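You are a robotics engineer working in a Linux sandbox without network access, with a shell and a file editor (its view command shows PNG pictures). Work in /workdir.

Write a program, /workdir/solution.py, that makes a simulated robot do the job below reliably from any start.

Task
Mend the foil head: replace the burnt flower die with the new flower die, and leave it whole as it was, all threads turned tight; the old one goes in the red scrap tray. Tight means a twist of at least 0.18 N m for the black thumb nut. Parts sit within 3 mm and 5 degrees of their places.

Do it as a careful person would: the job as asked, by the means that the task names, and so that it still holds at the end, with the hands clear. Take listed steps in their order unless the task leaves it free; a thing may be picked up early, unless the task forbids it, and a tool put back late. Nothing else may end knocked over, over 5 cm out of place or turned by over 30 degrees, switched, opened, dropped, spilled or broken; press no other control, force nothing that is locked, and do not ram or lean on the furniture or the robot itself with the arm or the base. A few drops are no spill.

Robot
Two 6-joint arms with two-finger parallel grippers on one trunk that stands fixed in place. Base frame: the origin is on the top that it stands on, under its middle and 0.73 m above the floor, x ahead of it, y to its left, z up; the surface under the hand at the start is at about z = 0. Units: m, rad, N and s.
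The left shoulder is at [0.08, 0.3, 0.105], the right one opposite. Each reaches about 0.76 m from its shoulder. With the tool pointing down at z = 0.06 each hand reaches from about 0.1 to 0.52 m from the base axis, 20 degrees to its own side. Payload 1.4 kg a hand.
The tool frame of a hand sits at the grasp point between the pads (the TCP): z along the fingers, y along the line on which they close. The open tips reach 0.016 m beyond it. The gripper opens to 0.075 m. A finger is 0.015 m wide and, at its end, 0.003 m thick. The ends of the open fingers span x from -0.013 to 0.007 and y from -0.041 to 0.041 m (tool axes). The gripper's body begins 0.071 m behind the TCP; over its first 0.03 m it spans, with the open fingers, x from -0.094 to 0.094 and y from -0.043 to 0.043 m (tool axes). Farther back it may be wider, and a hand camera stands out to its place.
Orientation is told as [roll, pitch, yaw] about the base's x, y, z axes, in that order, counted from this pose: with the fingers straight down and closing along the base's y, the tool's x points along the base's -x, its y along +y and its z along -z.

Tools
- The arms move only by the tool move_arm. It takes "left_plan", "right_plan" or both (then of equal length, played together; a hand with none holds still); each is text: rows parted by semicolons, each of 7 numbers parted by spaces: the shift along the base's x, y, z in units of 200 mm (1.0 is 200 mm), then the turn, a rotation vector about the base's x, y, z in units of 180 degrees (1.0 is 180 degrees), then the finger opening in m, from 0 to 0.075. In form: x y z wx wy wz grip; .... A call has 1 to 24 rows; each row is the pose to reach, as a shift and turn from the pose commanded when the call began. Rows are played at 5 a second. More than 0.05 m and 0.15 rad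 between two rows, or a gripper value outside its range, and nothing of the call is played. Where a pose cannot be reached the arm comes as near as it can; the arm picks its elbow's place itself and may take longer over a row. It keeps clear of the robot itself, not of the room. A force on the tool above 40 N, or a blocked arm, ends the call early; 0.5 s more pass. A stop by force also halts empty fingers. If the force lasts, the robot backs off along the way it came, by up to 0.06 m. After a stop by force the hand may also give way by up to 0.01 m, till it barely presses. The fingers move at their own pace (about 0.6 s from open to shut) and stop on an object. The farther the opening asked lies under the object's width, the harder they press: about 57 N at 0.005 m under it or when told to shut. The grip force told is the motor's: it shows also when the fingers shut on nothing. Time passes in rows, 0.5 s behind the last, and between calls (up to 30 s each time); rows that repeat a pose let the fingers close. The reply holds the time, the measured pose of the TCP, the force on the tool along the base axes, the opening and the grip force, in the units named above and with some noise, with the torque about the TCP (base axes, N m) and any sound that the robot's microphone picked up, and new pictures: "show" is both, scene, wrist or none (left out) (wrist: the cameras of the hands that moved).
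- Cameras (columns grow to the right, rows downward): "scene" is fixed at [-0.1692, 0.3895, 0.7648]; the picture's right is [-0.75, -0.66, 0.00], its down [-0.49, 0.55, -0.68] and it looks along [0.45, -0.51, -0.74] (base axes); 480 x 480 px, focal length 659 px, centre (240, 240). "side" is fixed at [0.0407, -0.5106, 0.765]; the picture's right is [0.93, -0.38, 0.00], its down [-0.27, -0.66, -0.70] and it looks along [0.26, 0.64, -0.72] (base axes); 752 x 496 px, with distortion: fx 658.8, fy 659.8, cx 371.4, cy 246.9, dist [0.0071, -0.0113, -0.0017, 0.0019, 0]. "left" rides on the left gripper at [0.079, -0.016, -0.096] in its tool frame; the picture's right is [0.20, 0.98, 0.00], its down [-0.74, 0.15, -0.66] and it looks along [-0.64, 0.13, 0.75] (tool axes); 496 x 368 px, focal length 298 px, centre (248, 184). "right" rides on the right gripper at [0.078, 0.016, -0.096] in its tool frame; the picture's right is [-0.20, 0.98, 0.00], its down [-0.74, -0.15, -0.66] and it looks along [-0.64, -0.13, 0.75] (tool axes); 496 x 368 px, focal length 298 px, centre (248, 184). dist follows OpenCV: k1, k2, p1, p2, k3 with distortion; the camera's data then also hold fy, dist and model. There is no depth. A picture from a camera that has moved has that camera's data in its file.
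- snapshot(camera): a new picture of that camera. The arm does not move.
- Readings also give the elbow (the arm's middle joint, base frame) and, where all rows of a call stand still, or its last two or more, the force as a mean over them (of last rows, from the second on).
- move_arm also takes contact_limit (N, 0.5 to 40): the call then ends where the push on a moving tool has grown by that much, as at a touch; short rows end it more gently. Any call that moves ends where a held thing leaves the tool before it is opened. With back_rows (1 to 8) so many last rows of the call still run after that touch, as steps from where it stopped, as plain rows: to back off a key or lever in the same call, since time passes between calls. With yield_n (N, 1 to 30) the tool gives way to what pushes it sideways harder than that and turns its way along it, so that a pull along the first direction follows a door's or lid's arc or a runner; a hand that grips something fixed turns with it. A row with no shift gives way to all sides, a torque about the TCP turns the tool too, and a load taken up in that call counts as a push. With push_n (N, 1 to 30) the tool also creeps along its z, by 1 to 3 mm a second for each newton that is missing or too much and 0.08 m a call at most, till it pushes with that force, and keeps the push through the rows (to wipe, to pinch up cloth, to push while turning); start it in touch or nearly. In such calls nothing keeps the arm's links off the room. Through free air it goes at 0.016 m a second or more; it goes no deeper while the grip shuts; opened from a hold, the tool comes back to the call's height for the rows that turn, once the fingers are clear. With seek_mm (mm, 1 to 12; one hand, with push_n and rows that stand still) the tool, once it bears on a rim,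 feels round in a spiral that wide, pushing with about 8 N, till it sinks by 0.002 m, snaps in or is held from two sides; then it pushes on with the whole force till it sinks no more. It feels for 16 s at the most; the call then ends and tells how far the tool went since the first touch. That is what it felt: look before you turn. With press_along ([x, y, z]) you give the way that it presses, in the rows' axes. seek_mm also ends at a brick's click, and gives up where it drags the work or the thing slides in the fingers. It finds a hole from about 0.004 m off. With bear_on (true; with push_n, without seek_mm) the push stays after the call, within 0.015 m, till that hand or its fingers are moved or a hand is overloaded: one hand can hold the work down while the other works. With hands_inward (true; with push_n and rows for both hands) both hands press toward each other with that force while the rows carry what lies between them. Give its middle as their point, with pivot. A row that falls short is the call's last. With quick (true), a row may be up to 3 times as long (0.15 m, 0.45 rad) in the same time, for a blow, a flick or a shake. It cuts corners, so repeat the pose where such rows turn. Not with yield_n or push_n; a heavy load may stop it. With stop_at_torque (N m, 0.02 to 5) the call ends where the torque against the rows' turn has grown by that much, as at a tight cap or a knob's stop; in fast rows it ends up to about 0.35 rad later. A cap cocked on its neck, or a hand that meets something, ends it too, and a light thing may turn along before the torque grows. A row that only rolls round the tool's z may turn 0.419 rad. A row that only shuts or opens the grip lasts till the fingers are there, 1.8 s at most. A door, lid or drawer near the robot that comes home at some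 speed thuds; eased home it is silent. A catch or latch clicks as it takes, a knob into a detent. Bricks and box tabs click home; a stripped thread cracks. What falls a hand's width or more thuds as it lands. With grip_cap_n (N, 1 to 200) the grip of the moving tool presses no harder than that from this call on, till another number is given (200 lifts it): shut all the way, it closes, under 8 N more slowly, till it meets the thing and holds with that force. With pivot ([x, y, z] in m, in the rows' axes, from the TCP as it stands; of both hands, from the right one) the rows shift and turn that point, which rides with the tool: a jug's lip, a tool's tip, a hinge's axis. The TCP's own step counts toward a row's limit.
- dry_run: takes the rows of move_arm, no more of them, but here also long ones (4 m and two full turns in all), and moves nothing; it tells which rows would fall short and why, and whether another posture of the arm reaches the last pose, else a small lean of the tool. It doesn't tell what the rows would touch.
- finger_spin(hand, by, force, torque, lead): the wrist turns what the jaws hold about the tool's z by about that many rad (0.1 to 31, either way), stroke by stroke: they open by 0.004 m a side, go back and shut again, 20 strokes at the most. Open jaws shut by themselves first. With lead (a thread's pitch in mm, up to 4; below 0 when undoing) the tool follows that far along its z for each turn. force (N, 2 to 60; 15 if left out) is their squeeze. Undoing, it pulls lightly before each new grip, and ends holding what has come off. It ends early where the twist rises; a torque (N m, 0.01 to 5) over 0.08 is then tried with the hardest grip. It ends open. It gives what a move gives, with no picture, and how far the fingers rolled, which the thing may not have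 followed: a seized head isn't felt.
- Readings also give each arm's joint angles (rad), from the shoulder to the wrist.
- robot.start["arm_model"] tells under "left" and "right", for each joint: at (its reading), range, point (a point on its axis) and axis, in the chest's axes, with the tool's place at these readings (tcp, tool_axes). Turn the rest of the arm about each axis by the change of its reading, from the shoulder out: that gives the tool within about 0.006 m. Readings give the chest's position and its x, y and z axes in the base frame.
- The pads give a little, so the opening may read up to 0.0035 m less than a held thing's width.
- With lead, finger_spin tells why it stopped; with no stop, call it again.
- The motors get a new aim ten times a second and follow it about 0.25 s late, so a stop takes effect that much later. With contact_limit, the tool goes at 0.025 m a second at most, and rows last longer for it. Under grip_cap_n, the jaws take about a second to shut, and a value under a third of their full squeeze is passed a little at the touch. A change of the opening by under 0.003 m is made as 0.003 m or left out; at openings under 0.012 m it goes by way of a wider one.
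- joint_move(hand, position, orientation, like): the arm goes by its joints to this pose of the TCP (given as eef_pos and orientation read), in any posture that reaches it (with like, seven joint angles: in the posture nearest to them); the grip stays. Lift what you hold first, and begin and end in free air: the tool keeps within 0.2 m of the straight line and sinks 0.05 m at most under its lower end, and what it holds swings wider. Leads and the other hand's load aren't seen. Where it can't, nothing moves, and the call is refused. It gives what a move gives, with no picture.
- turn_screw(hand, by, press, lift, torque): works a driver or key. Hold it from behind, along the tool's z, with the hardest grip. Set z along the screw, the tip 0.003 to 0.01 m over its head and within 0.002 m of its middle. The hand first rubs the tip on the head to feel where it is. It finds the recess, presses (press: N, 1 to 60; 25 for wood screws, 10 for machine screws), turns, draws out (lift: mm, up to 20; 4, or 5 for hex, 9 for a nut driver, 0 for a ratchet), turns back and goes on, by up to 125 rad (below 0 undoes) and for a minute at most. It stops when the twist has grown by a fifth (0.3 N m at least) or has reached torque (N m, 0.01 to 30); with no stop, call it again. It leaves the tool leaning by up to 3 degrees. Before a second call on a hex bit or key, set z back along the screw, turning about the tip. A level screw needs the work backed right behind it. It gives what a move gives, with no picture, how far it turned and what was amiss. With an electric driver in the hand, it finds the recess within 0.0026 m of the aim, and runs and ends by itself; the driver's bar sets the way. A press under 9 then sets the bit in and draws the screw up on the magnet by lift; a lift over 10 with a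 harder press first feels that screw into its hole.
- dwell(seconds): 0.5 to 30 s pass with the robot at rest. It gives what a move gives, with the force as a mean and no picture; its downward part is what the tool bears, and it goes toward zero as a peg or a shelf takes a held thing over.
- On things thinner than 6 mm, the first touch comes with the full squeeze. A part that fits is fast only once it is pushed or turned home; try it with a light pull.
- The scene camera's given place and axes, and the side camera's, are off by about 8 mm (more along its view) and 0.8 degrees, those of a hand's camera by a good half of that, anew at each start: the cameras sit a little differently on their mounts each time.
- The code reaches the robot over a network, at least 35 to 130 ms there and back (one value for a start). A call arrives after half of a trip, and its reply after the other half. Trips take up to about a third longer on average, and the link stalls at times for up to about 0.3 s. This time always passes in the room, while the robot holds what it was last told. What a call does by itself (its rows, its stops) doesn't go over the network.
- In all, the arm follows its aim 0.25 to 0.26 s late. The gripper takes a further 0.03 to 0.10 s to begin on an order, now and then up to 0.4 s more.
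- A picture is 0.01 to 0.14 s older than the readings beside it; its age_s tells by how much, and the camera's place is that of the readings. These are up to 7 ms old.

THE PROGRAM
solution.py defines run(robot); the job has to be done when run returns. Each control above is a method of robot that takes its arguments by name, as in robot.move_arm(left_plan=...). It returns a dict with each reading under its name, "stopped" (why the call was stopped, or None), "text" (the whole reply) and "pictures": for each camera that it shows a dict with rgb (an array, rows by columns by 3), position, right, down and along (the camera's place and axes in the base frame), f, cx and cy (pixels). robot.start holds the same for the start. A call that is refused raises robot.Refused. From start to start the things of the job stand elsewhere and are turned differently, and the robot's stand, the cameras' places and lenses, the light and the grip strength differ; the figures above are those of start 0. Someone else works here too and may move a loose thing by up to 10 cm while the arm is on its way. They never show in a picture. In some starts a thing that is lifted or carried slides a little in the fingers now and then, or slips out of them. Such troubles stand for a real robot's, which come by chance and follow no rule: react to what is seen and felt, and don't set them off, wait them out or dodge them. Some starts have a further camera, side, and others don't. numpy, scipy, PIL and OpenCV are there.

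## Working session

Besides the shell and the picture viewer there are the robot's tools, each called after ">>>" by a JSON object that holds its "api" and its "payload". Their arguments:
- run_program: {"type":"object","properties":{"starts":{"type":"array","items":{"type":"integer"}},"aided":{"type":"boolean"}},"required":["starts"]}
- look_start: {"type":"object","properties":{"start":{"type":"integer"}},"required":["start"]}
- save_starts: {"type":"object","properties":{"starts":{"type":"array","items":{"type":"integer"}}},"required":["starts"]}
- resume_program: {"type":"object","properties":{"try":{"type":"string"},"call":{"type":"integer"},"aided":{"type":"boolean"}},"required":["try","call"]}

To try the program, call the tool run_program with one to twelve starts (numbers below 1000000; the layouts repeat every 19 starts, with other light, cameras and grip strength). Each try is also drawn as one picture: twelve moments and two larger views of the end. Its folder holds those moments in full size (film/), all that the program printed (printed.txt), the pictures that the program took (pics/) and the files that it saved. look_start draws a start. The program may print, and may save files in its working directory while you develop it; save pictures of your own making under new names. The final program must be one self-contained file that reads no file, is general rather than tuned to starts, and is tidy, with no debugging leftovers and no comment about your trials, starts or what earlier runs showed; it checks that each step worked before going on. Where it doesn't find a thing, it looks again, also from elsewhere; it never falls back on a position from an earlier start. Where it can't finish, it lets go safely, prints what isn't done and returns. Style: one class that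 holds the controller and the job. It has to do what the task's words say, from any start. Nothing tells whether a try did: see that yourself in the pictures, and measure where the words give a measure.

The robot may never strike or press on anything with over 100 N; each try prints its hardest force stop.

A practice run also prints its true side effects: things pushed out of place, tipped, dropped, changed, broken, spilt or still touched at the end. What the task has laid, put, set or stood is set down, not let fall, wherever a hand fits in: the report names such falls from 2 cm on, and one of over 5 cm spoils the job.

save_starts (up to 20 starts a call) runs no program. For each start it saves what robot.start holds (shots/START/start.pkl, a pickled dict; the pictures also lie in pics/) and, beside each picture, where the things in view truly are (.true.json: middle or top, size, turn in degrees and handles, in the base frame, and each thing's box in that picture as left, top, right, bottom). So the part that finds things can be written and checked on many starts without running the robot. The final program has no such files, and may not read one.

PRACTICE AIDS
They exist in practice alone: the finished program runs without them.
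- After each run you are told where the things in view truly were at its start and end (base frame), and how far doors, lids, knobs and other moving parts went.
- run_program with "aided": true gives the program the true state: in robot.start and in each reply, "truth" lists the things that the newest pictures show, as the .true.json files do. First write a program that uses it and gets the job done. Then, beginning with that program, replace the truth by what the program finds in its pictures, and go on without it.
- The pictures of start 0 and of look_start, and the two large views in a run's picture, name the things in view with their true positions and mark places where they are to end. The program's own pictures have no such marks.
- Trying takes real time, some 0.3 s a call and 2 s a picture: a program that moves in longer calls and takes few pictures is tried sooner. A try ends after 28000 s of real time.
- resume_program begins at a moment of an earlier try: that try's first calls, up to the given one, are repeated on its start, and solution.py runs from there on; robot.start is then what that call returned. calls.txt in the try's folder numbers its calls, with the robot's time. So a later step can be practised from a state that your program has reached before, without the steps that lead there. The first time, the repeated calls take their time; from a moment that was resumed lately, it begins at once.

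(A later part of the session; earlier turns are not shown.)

```bash
cd /workdir && sed -n 1,620p solution.py
```

```text
"""Mend the foil head: swap the burnt flower die for the new one and build the head up again."""
import itertools
import re
from types import SimpleNamespace as Record

import cv2
import numpy as np
from numpy.linalg import inv, norm
from scipy.linalg import block_diag
from scipy.ndimage import distance_transform_edt
from scipy.spatial.transform import Rotation

MM = 1e-3
UP = np.array([0.0, 0.0, 1.0])
FINGERS_DOWN = np.diag([-1.0, 1.0, -1.0])
SIDE = {"left": 1, "right": -1}


# ---------------------------------------------------------------- poses (4 x 4 matrices)

def frame(axes=np.eye(3), place=(0, 0, 0)):
    pose = np.eye(4)
    pose[:3, :3], pose[:3, 3] = axes, place
    return pose


def turn(vector):
    return cv2.Rodrigues(np.asarray(vector, float))[0]


def flat(place, yaw=0.0):
    return frame(turn(UP * yaw), place)


def pointing_down(place, yaw=0.0):
    return frame(turn(UP * yaw) @ FINGERS_DOWN, place)


def apply(pose, points):
    return np.asarray(points) @ pose[:3, :3].T + pose[:3, 3]


def nudge(pose, step):
    """Shift a pose and turn it about its own origin, both along the base axes."""
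    return frame(turn(step[3:]) @ pose[:3, :3], pose[:3, 3] + step[:3])


def raised(pose, by):
    return frame(pose[:3, :3], pose[:3, 3] + UP * by)


def at_height(pose, z):
    return raised(pose, z - pose[2, 3])


def offset(to, start):
    """The step with which nudge takes start to to."""
    return np.concatenate([to[:3, 3] - start[:3, 3], cv2.Rodrigues(to[:3, :3] @ start[:3, :3].T)[0].ravel()])


def spun(pose, angle):
    """The pose turned about the vertical through its origin."""
    return nudge(pose, np.array([0, 0, 0, 0, 0, angle]))


def yaw_of(pose):
    return np.arctan2(-pose[0, 1], pose[1, 1])


def tilt_of(pose):
    return np.arccos(np.clip(pose[2, 2], -1, 1))


def wrap(angle, period=2 * np.pi):
    return (angle + period / 2) % period - period / 2


def apart(a, b):
    """The level distance between two poses."""
    return norm(a[:2, 3] - b[:2, 3])


def spread(across, height, tilt, yaw):
    """Standard deviations of a pose, given in mm and degrees."""
    return np.r_[np.array([across, across, height]) * MM, np.radians([tilt, tilt, yaw])]


# ---------------------------------------------------------------- edge models (sizes in mm)

def shape(points=(), tangents=(), boxes=(), drums=()):
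    """Points on a thing's edges with their directions, and the boxes and upright drums that hide them."""
    return Record(points=np.reshape(points, (-1, 3)), tangents=np.reshape(tangents, (-1, 3)),
                  boxes=np.reshape(boxes, (-1, 2, 3)), drums=np.reshape(drums, (-1, 5)))


def join(*shapes):
    return shape(*(np.concatenate(field) for field in zip(*(vars(s).values() for s in shapes))))


def moved(model, x, y, z):
    by = np.array([x, y, z]) * MM
    return shape(model.points + by, model.tangents, model.boxes + by, model.drums + (by[0], by[1], 0, by[2], by[2]))


def line(a, b, pitch=2.0):
    a, b = np.array(a, float), np.array(b, float)
    count = max(1, int(norm(b - a) / pitch))
    return shape((a + np.outer((np.arange(count) + 0.5) / count, b - a)) * MM, [(b - a) / norm(b - a)] * count)


def rectangle(x, y, z, pitch=2.0):
    corners = [(x, y, z), (-x, y, z), (-x, -y, z), (x, -y, z)]
    return join(*(line(corners[i - 1], corners[i], pitch) for i in range(4)))


def ring(radius, z, pitch=2.0):
    angle = np.linspace(0, 2 * np.pi, max(12, int(2 * np.pi * radius / pitch)), endpoint=False)
    cos, sin = np.cos(angle), np.sin(angle)
    return shape(np.c_[radius * cos, radius * sin, z + 0 * cos] * MM, np.c_[-sin, cos, 0 * cos])


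def block(x, y, foot, top, window=0, pitch=2.0):
    edges = [rectangle(x, y, foot, pitch), rectangle(x, y, top, pitch)]
    if top - foot > 7:
        edges += [line((a, b, foot + 1), (a, b, top - 1), pitch) for a in (x, -x) for b in (y, -y)]
    pieces = [(-x, -y, x, y)]
    if window:
        edges += [rectangle(window, window, top, pitch), rectangle(window, window, foot, pitch)]
        pieces = [(-x, -y, -window, y), (window, -y, x, y), (-x, -y, x, -window), (-x, window, x, y)]
    boxes = [[(a + 0.15, b + 0.15, foot + 0.05), (c - 0.15, d - 0.15, top - 0.15)] for a, b, c, d in pieces]
    return join(shape(boxes=np.array(boxes) * MM), *edges)


def drum(radius, foot, top):
    return join(shape(drums=np.array([0, 0, radius, foot, top]) * MM), ring(radius, foot))


def hidden(model, eye, points):
    """Which points the model's body hides from the eye (all in the model's frame)."""
    sight = eye - points
    sight = np.where(abs(sight) < 1e-9, 1e-9, sight)
    out = np.zeros(len(points), bool)
    for low, high in model.boxes:
        a, b = (low - points) / sight, (high - points) / sight
        out |= np.maximum(np.minimum(a, b).max(1), 0) < np.minimum(np.maximum(a, b).min(1), 1)
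    for x, y, radius, foot, top in model.drums:
        a, b = (foot + 0.05 * MM - points[:, 2]) / sight[:, 2], (top - 0.2 * MM - points[:, 2]) / sight[:, 2]
        enter, leave = np.maximum(np.minimum(a, b), 0), np.minimum(np.maximum(a, b), 1)
        start, way = points[:, :2] - (x, y), sight[:, :2]
        nearest = np.clip(-(start * way).sum(1) / (way ** 2).sum(1), enter, leave)
        out |= (enter < leave) & (norm(start + nearest[:, None] * way, axis=1) < radius - 0.2 * MM)
    return out


def outline(model, eye):
    """The edge points and drum contours that the eye can see."""
    points, tangents = [model.points], [model.tangents]
    for x, y, radius, foot, top in model.drums:
        way = eye[:2] - (x, y)
        if norm(way) > 2 * radius:
            z = np.arange(foot + MM, top, 1.5 * MM)
            for angle in np.arctan2(way[1], way[0]) + np.array([1, -1]) * np.arccos(radius / norm(way)):
                points.append(np.c_[0 * z + x + radius * np.cos(angle), 0 * z + y + radius * np.sin(angle), z])
                tangents.append(np.tile(UP, (len(z), 1)))
    points, tangents = np.vstack(points), np.vstack(tangents)
    seen = ~hidden(model, eye, points)
    return points[seen], tangents[seen]


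def pair(model, x):
    return join(moved(model, x, 0, 0), moved(model, -x, 0, 0))


def flower(z):
    """The die's relief: eight petals round a dot."""
    angle = np.linspace(0, 2 * np.pi, 12, endpoint=False)
    points = np.c_[8.7 + 4.9 * np.cos(angle), 2.4 * np.sin(angle), z + 0 * angle]
    tangents = np.c_[-4.9 * np.sin(angle), 2.4 * np.cos(angle), 0 * angle]
    turns = [turn(UP * i * np.pi / 4).T for i in range(8)]
    return join(*(shape(points @ axes * MM, tangents / norm(tangents, axis=1, keepdims=True) @ axes) for axes in turns))


def basin(x, y, top):
    """A tray with thin walls; its round corners are left out."""
    edges = [line(a, b, 3) for inset, z in ((0, 0), (0, top), (3.3, 4)) for side in (1, -1)
             for a, b in (((9 - x, side * (y - inset), z), (x - 9, side * (y - inset), z)),
                          ((side * (x - inset), 9 - y, z), (side * (x - inset), y - 9, z)))]
    x, y, top = x - 0.2, y - 0.2, top - 0.2
    walls = [[(-x, -y, 0.1), (x, y, 3.8)], [(-x, -y, 1), (x, 3 - y, top)], [(-x, y - 3, 1), (x, y, top)],
             [(-x, -y, 1), (3 - x, y, top)], [(x - 3, -y, 1), (x, y, top)]]
    return join(shape(boxes=np.array(walls) * MM), *edges)


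def grid(*coordinates):
    return np.array(list(itertools.product(*coordinates))) * MM


def kind(model, half, height, turns=2, falls=(), tipping=1.0, **sizes):
    """A thing's model, size, turns of symmetry, the tilts at which it can lie, and points over its foot and top.

    A part is held by its width at its waist, with the TCP at the height grip, and its weight makes the arm sag."""
    hull = grid(*(np.linspace(-size, size, int(size / 9) + 2) for size in half), (0, height))
    return Record(model=model, half=np.array(half) * MM, height=height * MM, turns=turns, falls=falls, tipping=tipping,
                  hull=hull, **{name: size * MM for name, size in sizes.items()})


STUD_X, STUD_TOP, THREAD_START, PITCH, POCKET_TOP = 64, 60.5 * MM, 52 * MM, 1.25 * MM, 24 * MM
BASE = kind(join(block(105, 36, -0.4, 4.2, pitch=3), block(84, 28, 5, 24, window=22.6, pitch=3),
                 shape(boxes=np.array([(-23, -23, 4), (23, 23, 15.8)]) * MM),
                 pair(join(drum(4, 24, 60), ring(4, 60)), STUD_X),
                 pair(moved(ring(4, 5), 0, 26.5, 0), 96), pair(moved(ring(4, 5), 0, -26.5, 0), 96)), (84, 30), 55)
FRAME = kind(join(block(82, 29, 0, 10, window=17.6, pitch=3), pair(ring(5.6, 10), STUD_X)),
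             (82, 29), 10, waist=5, grip=18, width=58, window=17.6, sag=4)
RIDGES = pair(pair(line((0, -22, 11), (0, 22, 11), 3), 2), 29)
GUIDE = kind(join(block(78, 26, 0, 10, window=21.1, pitch=3), pair(ring(5.6, 10), STUD_X), RIDGES),
             (78, 26), 12, waist=5, grip=19, width=52, window=21.1, sag=4)
NUT = kind(join(drum(12.85, 10, 21), drum(7.5, 0, 6.2), ring(7.5, 6.2), ring(4.3, 0), ring(12.85, 21, 3), ring(12, 22, 1.5),
                ring(4.6, 22)),
           (12, 12), 22, turns=12, falls=(1.0, 1.57, 3.14), tipping=0.42, waist=16, grip=24.5, width=25, sag=0.5)
DIE = kind(join(block(21, 21, 0, 8), block(16, 16, 8, 31.3), flower(31.8)),
           (21, 21), 32, turns=4, falls=(1.78, 3.14), tipping=0.8, waist=20, grip=30, width=32, sag=5.5)
TRAY = kind(basin(60, 50, 30), (60, 50), 30)
BODY = np.vstack([grid(np.linspace(-94, 94, 9), np.linspace(-43, 43, 5), [-71]),
                  grid((60, 85, 110), (-40, 0, 40), (-85, -108, -130))])
WRIST, MOTOR = frame(place=(-0.045, 0, -0.166)), grid((-30, 40, 75, 110), (-35, 0, 35), (-35, 35))


def fingers(gap, eye):
    """The contour of the two fingers in the tool frame, as the hand's camera sees it."""
    edges = []
    for side in (1, -1):
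        tip, far_tip, back, bend, knee, far_root = np.array(
            [(5.7, -0.19, 16.06), (-6.53, -0.26, 15), (6.27, 2.61, 16.93), (6.4, 7.57, -10.94),
             (6.38, 24.62, -51.89), (-63.03, 2.87, -48.52)]) * (1, side, 1) + (0, side * gap / MM / 2, 0)
        pieces = [(back, bend, 0.02, 0.88, 2), (bend, knee, 0.1, 0.87, 2), (tip, back, 0.15, 0.85, 0.6)]
        if eye[1] * side < gap / 2 - 0.004:
            pieces += [(far_tip, far_root, 0.02, 0.76, 3), (tip, far_tip, 0.1, 0.9, 1.8)]
        edges += [line(a + (b - a) * start, a + (b - a) * end, pitch) for a, b, start, end, pitch in pieces]
    return join(*edges)


def gripper_hulls(gap):
    """Convex pieces, in the tool frame, that cover the gripper in its own camera's picture."""
    end = [(7.5, -1, 17.5), (-8, -1, 16.5), (7.5, 3.8, 18), (-8, 3.8, 16.5)]
    bend = [(7.5, -1, -10), (-32, -1, -10), (7.5, 8.5, -10), (-32, 8.5, -10)]
    root = [(9, 0, -70), (-82, 0, -68), (8, 26, -50), (-50, 26, -50), (8, 26, -70)]
    body = [(x, y, z) for x, z in ((9, -57), (20, -72), (-70, -62)) for y in (90, -90)]
    return [(np.array(piece) * MM + (0, gap / 2, 0)) * (1, side, 1)
            for piece in (end + bend, bend + root) for side in (1, -1)] + [np.array(body) * MM]


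def gripper_points(gap):
    """Points all over the gripper, in the tool frame."""
    return np.vstack([(hull[:, None] + hull)[np.triu_indices(len(hull))] / 2 for hull in gripper_hulls(gap)] + [BODY])


def tipped(sort, pose, ground):
    """How a part comes to rest when it is let down from a level pose: it tips till its middle can sink no lower."""
    x, y = np.meshgrid(*(np.linspace(0.5 * MM - size, size - 0.5 * MM, int(size / 0.0025) + 2) for size in sort.half))
    sole = np.c_[x.ravel(), y.ravel(), np.full(x.size, MM)]
    sole = sole[(heights(sort, np.eye(4), sole, 0) > 0) & (norm(abs(sole[:, :2]) - (STUD_X * MM, 0), axis=1) > 5.6 * MM)]
    slopes = np.reshape(np.mgrid[-9:10, -9:10].T, (-1, 2)) / 9
    slopes = slopes * (0.3 + abs(slopes)) * (min(0.7, 0.032 / sort.half[0]), 0.7)
    needed = (ground(apply(pose, sole)) - slopes @ sole[:, :2].T).max(1)
    along, across = np.arctan(slopes[needed.argmin()])
    return at_height(pose @ frame(turn((across, -along, 0))), needed.min())


def heights(sort, pose, points, margin):
    """The height of a thing under these points, grown sideways by margin."""
    if tilt_of(pose) > 0.15:
        hull = apply(pose, sort.hull)
        near = norm(points[..., None, :2] - hull[:, :2], axis=-1) < margin + 0.012
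        return (near * hull[:, 2]).max(-1)
    local = apply(inv(flat(pose[:3, 3], yaw_of(pose))), points)[..., :2]
    height = np.zeros(points.shape[:-1])
    for low, high in sort.model.boxes:
        inside = ((local > low[:2] - margin) & (local < high[:2] + margin)).all(-1)
        height = np.maximum(height, (pose[2, 3] + high[2]) * inside)
    for x, y, radius, _, top in sort.model.drums:
        height = np.maximum(height, (pose[2, 3] + top) * (norm(local - (x, y), axis=-1) < radius + margin))
    return height


# ---------------------------------------------------------------- pictures

DIRECTIONS = np.arange(12) * np.pi / 12


def camera_pose(picture):
    axes = np.array([picture["right"], picture["down"], picture["along"]], float).T
    return frame(Rotation.from_matrix(axes).as_matrix(), picture["position"])


def make_view(picture, pose):
    """A picture without distortion, its colour gradients and the pose that its camera is taken to have."""
    rgb = np.ascontiguousarray(picture["rgb"][..., :3])
    focal = np.array([picture["f"], picture.get("fy", picture["f"])], float)
    centre = np.array([picture["cx"], picture["cy"]]) - 0.5
    if picture.get("dist") is not None:
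        lens = np.array([[focal[0], 0, centre[0]], [0, focal[1], centre[1]], [0, 0, 1]])
        rgb = cv2.undistort(rgb, lens, np.array(picture["dist"], float))
    tone = cv2.GaussianBlur(np.sqrt(rgb.astype(np.float32) + 6), (0, 0), 0.6)
    return Record(rgb=rgb, pose=pose, focal=focal, centre=centre, size=np.array(rgb.shape[1::-1]),
                  du=cv2.Scharr(tone, -1, 1, 0) / 32, dv=cv2.Scharr(tone, -1, 0, 1) / 32,
                  open=np.ones(rgb.shape[:2], np.uint8), maps=None, colours=None, hand=None, held=[])


def project(view, points):
    local = (np.asarray(points) - view.pose[:3, 3]) @ view.pose[:3, :3]
    return local[..., :2] / np.maximum(local[..., 2:], 0.01) * view.focal + view.centre


def ray(view, pixels):
    slope = (np.asarray(pixels, float) - view.centre) / view.focal
    return np.concatenate([slope, np.ones(slope.shape[:-1] + (1,))], -1) @ view.pose[:3, :3].T


def on_level(view, pixels, z):
    way = ray(view, pixels)
    return view.pose[:3, 3] + way * (z - view.pose[2, 3]) / np.minimum(way[..., 2:], -1e-3)


def cover(view, points):
    """Leave the hull of these points out of all later measuring."""
    hull = cv2.convexHull(np.clip(project(view, points), -5000, 5000).round().astype(np.int32))
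    cv2.fillConvexPoly(view.open, hull, 0)
    cv2.polylines(view.open, [hull], True, 0, 3)


def in_sight(view, pixels):
    index = np.clip(pixels, 0, view.size - 1).round().astype(int)
    return (pixels > 2).all(-1) & (pixels < view.size - 3).all(-1) & (view.open[index[..., 1], index[..., 0]] > 0)
< truncated lines 334-337 >
    points, tangents = outline(model, apply(inv(pose), view.pose[:3, 3]))
    points, tangents = apply(pose, points), tangents @ pose[:3, :3].T
    pixels = project(view, points)
    keep = in_sight(view, pixels) | whole
    for other, place in others:
        keep &= ~hidden(other, apply(inv(place), view.pose[:3, 3]), apply(inv(place), points))
    along = project(view, points + tangents * 1e-4) - pixels
    along /= norm(along, axis=1, keepdims=True) + 1e-12
    return points[keep], pixels[keep], (along[:, ::-1] * (1, -1))[keep]


def explain(view, model, pose, others):
    """Leave the edges of a known thing out of all later measuring."""
    _, pixels, normals = visible_edges(view, model, pose, others)
    along = 3 * normals[:, ::-1] * (1, -1)
    cv2.polylines(view.open, np.stack([pixels - along, pixels + along], 1).round().astype(np.int32), False, 0, 2)


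def firmness(contrast):
    contrast = np.maximum(contrast, 0)
    return contrast ** 2 / (contrast ** 2 + 0.35 ** 2)


def crossings(view, pixels, normals, reach):
    """Where picture edges cross each normal (in pixels from its point), and how firm they are."""
    steps = np.arange(-reach, reach + 0.01, 0.5)
    du = dv = 0
    for aside in (-1.2, 0, 1.2):
        spots = (pixels + aside * normals[:, ::-1] * (1, -1))[:, None] + normals[:, None] * steps[:, None]
        du = du + cv2.remap(view.du, spots.astype(np.float32), None, cv2.INTER_LINEAR) / 3
        dv = dv + cv2.remap(view.dv, spots.astype(np.float32), None, cv2.INTER_LINEAR) / 3
    nu, nv = normals[:, None, :1], normals[:, None, 1:]
    across = norm(du * nu + dv * nv, axis=-1)
    contrast = (across - norm(du * nv - dv * nu, axis=-1))[:, 1:-1]
    before, here, after = across[:, :-2], across[:, 1:-1], across[:, 2:]
    peak = (here > before) & (here >= after)
    places = steps[1:-1] + peak * 0.25 * (before - after) / np.minimum(before - 2 * here + after, -1e-6)
    return places, peak * firmness(contrast) * (1 + 0.1 * np.clip(contrast, 0, 3))


def fit(view, model, pose, doubt, others=(), widths=(4, 2.5, 1.5, 1, 0.8), expected=None):
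    """Pull a model onto the picture's edges.

    The match is the share of its edge points that found one, and least is that share in the worst direction."""
    expected = pose if expected is None else expected
    stiffness = np.diag(doubt ** -2.0)
    for width in widths:
        points, pixels, normals = visible_edges(view, model, pose, others)
        if len(points) < 12:
            return Record(pose=pose, match=0.0, least=0.0, count=0, information=np.zeros((6, 6)))
        places, firm = crossings(view, pixels, normals, np.ceil(2.5 * width) + 1)
        local = apply(inv(pose), points)
        for _ in range(3):
            points = apply(pose, local)
            now = project(view, points)
            miss = places - ((now - pixels) * normals).sum(1)[:, None]
            votes = firm * np.exp(-0.5 * (miss / width) ** 2)
            total = votes.sum(1)
            weight = total / (total + 0.4) / (2 * max(width, 1) ** 2)
            slope = np.stack([((project(view, points + 1e-5 * axis) - now) * normals).sum(1) / 1e-5
                              for axis in np.eye(3)], 1)
            slope = np.hstack([slope, np.cross(points - pose[:3, 3], slope)])
            information = slope.T @ (slope * weight[:, None])
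            pull = 1.3 * slope.T @ (weight * (votes * miss).sum(1) / (total + 1e-9))
            pose = nudge(pose, np.linalg.solve(information + stiffness, pull - stiffness @ offset(pose, expected)))
    hits, facing = np.minimum(votes.max(1), 1), (normals @ [np.cos(DIRECTIONS), np.sin(DIRECTIONS)]) ** 4
    return Record(pose=pose, match=hits.mean(), least=np.min(hits @ facing / (facing.sum(0) + 1e-9)),
                  count=len(points), information=information)


def edge_maps(view):
    """For twelve directions, how much more of an edge each pixel is than its surroundings."""
    if view.maps is None:
        maps = []
        for angle in DIRECTIONS:
            cos, sin = np.float32(np.cos(angle)), np.float32(np.sin(angle))
            edge = firmness(norm(view.du * cos + view.dv * sin, axis=-1) - 1.5 * norm(view.du * sin - view.dv * cos, axis=-1))
            edge = cv2.GaussianBlur(edge, (0, 0), 1.2)
            maps.append((edge - 0.7 * cv2.blur(edge, (15, 15))) * view.open)
        view.maps = np.pad(np.array(maps), ((0, 0), (1, 1), (1, 1)))
    return view.maps


def search(view, model, guesses, reach, doubt, others=(), level=False, tries=5):
    """Slide each guessed pose over the picture by up to reach pixels, fit the best ones and give the best fit.

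    With level the guesses keep their height, else their distance from the camera."""
    maps, steps, eye = edge_maps(view), np.arange(-reach, reach + 1, 2, dtype=int), view.pose[:3, 3]
    found = []
    for pose in guesses:
        _, pixels, normals = visible_edges(view, model, pose, whole=True)
        every = max(1, len(pixels) // 200)
        pixels, normals = pixels[::every].round().astype(int) + 1, normals[::every]
        layer = np.round(np.arctan2(normals[:, 1], normals[:, 0]) * 12 / np.pi).astype(int) % 12
        u, v = (np.clip(pixels[:, [i]] + steps, 0, view.size[i] + 1) for i in (0, 1))
        score = maps[layer[:, None, None], v[:, :, None], u[:, None, :]].mean(0)
        row, column = np.unravel_index(score.argmax(), score.shape)
        middle = apply(pose, model.points.mean(0))
        pixel = project(view, middle) + (steps[column], steps[row])
        way = ray(view, pixel)
        place = on_level(view, pixel, middle[2]) if level else eye + way * norm(middle - eye) / norm(way)
        found.append((score.max(), frame(pose[:3, :3], pose[:3, 3] + place - middle)))
    found.sort(key=lambda item: -item[0])
    return max((fit(view, model, pose, doubt, others) for _, pose in found[:tries]),
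               key=lambda result: result.match * result.count ** 0.3)


def scatter(pose, doubt, count, seed=0):
    draws = np.random.default_rng(seed).normal(size=(count - 1, 6))
    return [pose] + [nudge(pose, draw * doubt) for draw in draws]


def polish(view, model, found, doubt, others=()):
    """Get a fit out of a false match with neighbouring edges by starting it again from nearby."""
    for seed in range(4):
        guesses = scatter(found.pose, np.minimum(spread(4, 5, 2.5, 1.5), doubt), 30, seed)
        other = search(view, model, guesses, 10, doubt, others, tries=6)
        if other.match < found.match + 0.01:
            break
        found = other
    return found


# ---------------------------------------------------------------- colours, and the table from above

CELL = 0.004
TABLE = np.dstack([*np.mgrid[-10:150, -165:165] * CELL, np.zeros((160, 330))])


def ramp(value, start, end):
    return np.clip((value - start) / (end - start), 0, 1)


def from_above(view, picture, z=0.0, unseen=0.0):
    """The picture as it lies on the cells of the table, raised to z."""
    pixels = project(view, TABLE + UP * z)
    seen = in_sight(view, pixels) & (norm(TABLE - view.pose[:3, 3], axis=-1) < 2.1 * view.pose[2, 3])
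    return np.where(seen, cv2.remap(picture, pixels.astype(np.float32), None, cv2.INTER_LINEAR), unseen)


def cell_of(points):
    index = np.clip(((points - TABLE[0, 0]) / CELL)[..., :2].round().astype(int), 0, np.array(TABLE.shape[:2]) - 1)
    return index[..., 0], index[..., 1]


def colours(view):
    """How much each pixel looks like the wooden table or, set against it, grey, dark, gold or red (0 to 1)."""
    if view.colours is None:
        red, green, blue = cv2.split(np.log(cv2.GaussianBlur(view.rgb.astype(np.float32), (0, 0), 1.2) + 6))
        tint = np.dstack([red - blue, red + blue - 2 * green, green])
        sample = from_above(view, np.ascontiguousarray(tint[..., 0]), unseen=9)
        near = (sample < 0.75) & (TABLE[..., 0] < 0.4)
        sample = np.c_[tuple(from_above(view, np.ascontiguousarray(layer))[near] for layer in cv2.split(tint))]
        wood = np.array([np.percentile(sample[:, 0], 70), 0, 0]) if len(sample) else np.zeros(3)
        for _ in range(6):
            alike = sample[(abs(sample[:, :2] - wood[:2]) < (0.1, 0.2)).all(1)]
            wood = np.median(alike, axis=0) if len(alike) else wood
        warmth, hue, light = cv2.split((tint - wood).astype(np.float32))
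        view.colours = {"wood": ramp(abs(warmth - 0.03), 0.2, 0.14) * ramp(abs(hue), 0.22, 0.15),
                        "grey": ramp(warmth, -0.1, -0.22), "dark": ramp(light, -0.35, -0.75),
                        "gold": ramp(hue, -0.12, -0.3) * ramp(warmth, 0.05, 0.25),
                        "red": ramp(hue, 0.3, 0.5) * ramp(warmth, 0.1, 0.3)}
    return view.colours


def patches(view, thing, wanted, count=4):
    """Upright poses, among the wanted cells, at which the picture shows a patch of the thing's colour and size."""
    sort, poses = thing.kind, []
    size = int(norm(sort.half) / CELL) + 6
    x, y = np.mgrid[-size:size + 1, -size:size + 1] * CELL
    yaws = np.arange(0, 2 * np.pi / sort.turns, 0.1)
    for colour in thing.colours:
        picture, scores = from_above(view, colours(view)[colour], 0.6 * sort.height, 0.15), []
        for cos, sin in zip(np.cos(yaws), np.sin(yaws)):
            beyond = np.maximum(abs(x * cos + y * sin) - sort.half[0], abs(y * cos - x * sin) - sort.half[1])
            inside, around = beyond < 0, (beyond > 0.006) & (beyond < 0.018)
            scores.append(cv2.filter2D(picture, -1, inside / inside.sum() - 0.8 * around / around.sum()))
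        best = np.max(scores, axis=0) * wanted
        for _ in range(count):
            cell = np.unravel_index(best.argmax(), best.shape)
            if best[cell] > 0.12:
                poses.append(flat(TABLE[cell], yaws[np.argmax([score[cell] for score in scores])]))
                best[norm(TABLE - TABLE[cell], axis=-1) < 0.015 + sort.half[1]] = 0
    return poses


def graded(view, thing, model, found):
    """Score a fit by its edges, by its colour and by how much of the thing is in sight. Only the new die shines."""
    pixels = project(view, apply(found.pose, thing.kind.hull * (0.75, 0.75, 0.6) + UP * 0.3 * thing.kind.height))
    u, v = pixels[in_sight(view, pixels)].round().astype(int).T
    own, gold = (np.max([colours(view)[name][v, u] for name in names], axis=0).sum() / max(len(u), 1)
                 for names in (thing.colours, ["gold"]))
    colour = ramp(own, 0, 0.2)
    if thing.kind is DIE:
        colour *= ramp(gold, 0.2, 0.36) if "gold" in thing.colours else ramp(gold, 0.45, 0.32)
    in_view = found.count / max(len(visible_edges(view, model, found.pose, whole=True)[0]), 1)
    found.score, found.view = min(found.match, found.least + 0.2) * colour * min(1, in_view / 0.4), view
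    return found


def best_of(fits):
    return max(fits, key=lambda found: found.score, default=Record(score=0.0))


def toppled(sort, pose, tilt):
    """A small part that has fallen over where it would stand at this pose."""
    axes = pose[:3, :3] @ turn((0, tilt, 0))
    return frame(axes, pose[:3, 3] - axes[:, 2] * (1, 1, 0) * sort.waist - UP * (sort.model.points @ axes[2]).min())


def detect(view, thing, model, wanted, others=(), tilt=0.0):
    """Fits of a thing that stands on one of the wanted cells, or has fallen over there by tilt."""
    sort, fits = thing.kind, []
    for pose in patches(view, thing, wanted):
        reach = int(0.016 * view.focal[0] / norm(pose[:3, 3] - view.pose[:3, 3])) // 2 * 2
        guesses = ([toppled(sort, spun(pose, yaw), tilt) for yaw in np.arange(0, 2 * np.pi, 0.17)] if tilt else
                   [spun(pose, i * 0.003 / sort.half[0]) for i in range(-5, 6)])
        found = search(view, model, guesses, reach, spread(10, 5, 6 if tilt else 2, 6), others, level=True)
        fits.append(graded(view, thing, model, found))
    return fits


# ---------------------------------------------------------------- the arm's geometry

JOINTS = [0, 1, 3, 4, 5, 6]
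DEAD_BAND = np.array([7, 17, 17, 12, 13, 20]) * 1e-3       # rad by which friction holds each joint back
SAG = np.array([0, 30, -42, 48, 0, 0]) * 1e-3              # rad by which the links hang off their readings
JOINT_DOUBT = np.array([20, 20, 25, 35, 30, 50]) * 1e-3
LOCAL_ERROR = np.diag(spread(1.0, 1.0, 0.3, 0.3) ** 2)
ROW_UNITS = np.array([0.2, 0.2, 0.2, np.pi, np.pi, np.pi])


def make_chain(start, hand):
    model = start["arm_model"][hand]
    chest = frame(np.array(start["chest axes"], float).T, start["chest position"])
    axes = np.array(model["axis"])[JOINTS] @ chest[:3, :3].T
    tool = frame(Rotation.from_matrix(np.array(model["tool_axes"]).T).as_matrix(), model["tcp"])
    return Record(rest=np.array(model["at"])[JOINTS], limits=np.array(model["range"])[JOINTS] + (0.04, -0.04),
                  points=apply(chest, np.array(model["point"])[JOINTS]), tool=chest @ tool,
                  axes=axes / norm(axes, axis=1, keepdims=True))


def forward(chain, joints):
    """The tool's pose and the Jacobian at these joint angles."""
    link, axes, points = np.eye(4), [], []
    for axis, point, angle in zip(chain.axes, chain.points, joints - chain.rest):
        axes.append(link[:3, :3] @ axis)
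        points.append(apply(link, point))
        rotation = turn(axis * angle)
        link = link @ frame(rotation, point - rotation @ point)
    tool = link @ chain.tool
    return tool, np.vstack([np.cross(axes, tool[:3, 3] - np.array(points)).T, np.transpose(axes)])


def solve(chain, pose):
    """Joint angles for a pose, or as near as the limits allow; the place goes before the direction."""
    joints, scale = chain.rest.copy(), np.array([1, 1, 1, 0.03, 0.03, 0.03])
    way = pose[:2, 3] - chain.points[0, :2]
    joints[0] = np.arctan2(way[1], way[0]) * chain.axes[0, 2]
    joints[5] = wrap(yaw_of(pose) - np.arctan2(way[1], way[0])) * chain.axes[5, 2]
    for _ in range(40):
        joints = np.clip(joints, *chain.limits.T)
        tool, jacobian = forward(chain, joints)
        miss, free = offset(pose, tool), np.ones(6)
        for _ in range(2):
            slope = jacobian * scale[:, None] * free
            step = np.linalg.solve(slope.T @ slope + 1e-6 * np.eye(6), slope.T @ (miss * scale))
            free = free * ~((joints <= chain.limits[:, 0]) & (step < 0) | (joints >= chain.limits[:, 1]) & (step > 0))
        if abs(step).max() < 2e-4:
            break
        joints = joints + step * min(1, 0.3 / abs(step).max())
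    return Record(joints=joints, jacobian=jacobian, tool=tool, short=norm(miss[:3]), lean=norm(miss[3:]))


def shiver(jacobian):
    """The tool's step when all joints turn by their dead band, in the senses that move the tool least."""
    steps = [jacobian @ (DEAD_BAND * (1, *signs)) for signs in itertools.product((1, -1), repeat=5)]
    return min(steps, key=lambda step: norm(step * (1, 1, 1, 0.15, 0.15, 0.15)))


# ---------------------------------------------------------------- the controller and the job

OPEN, NUT_OPENING = 0.075, 0.045
```

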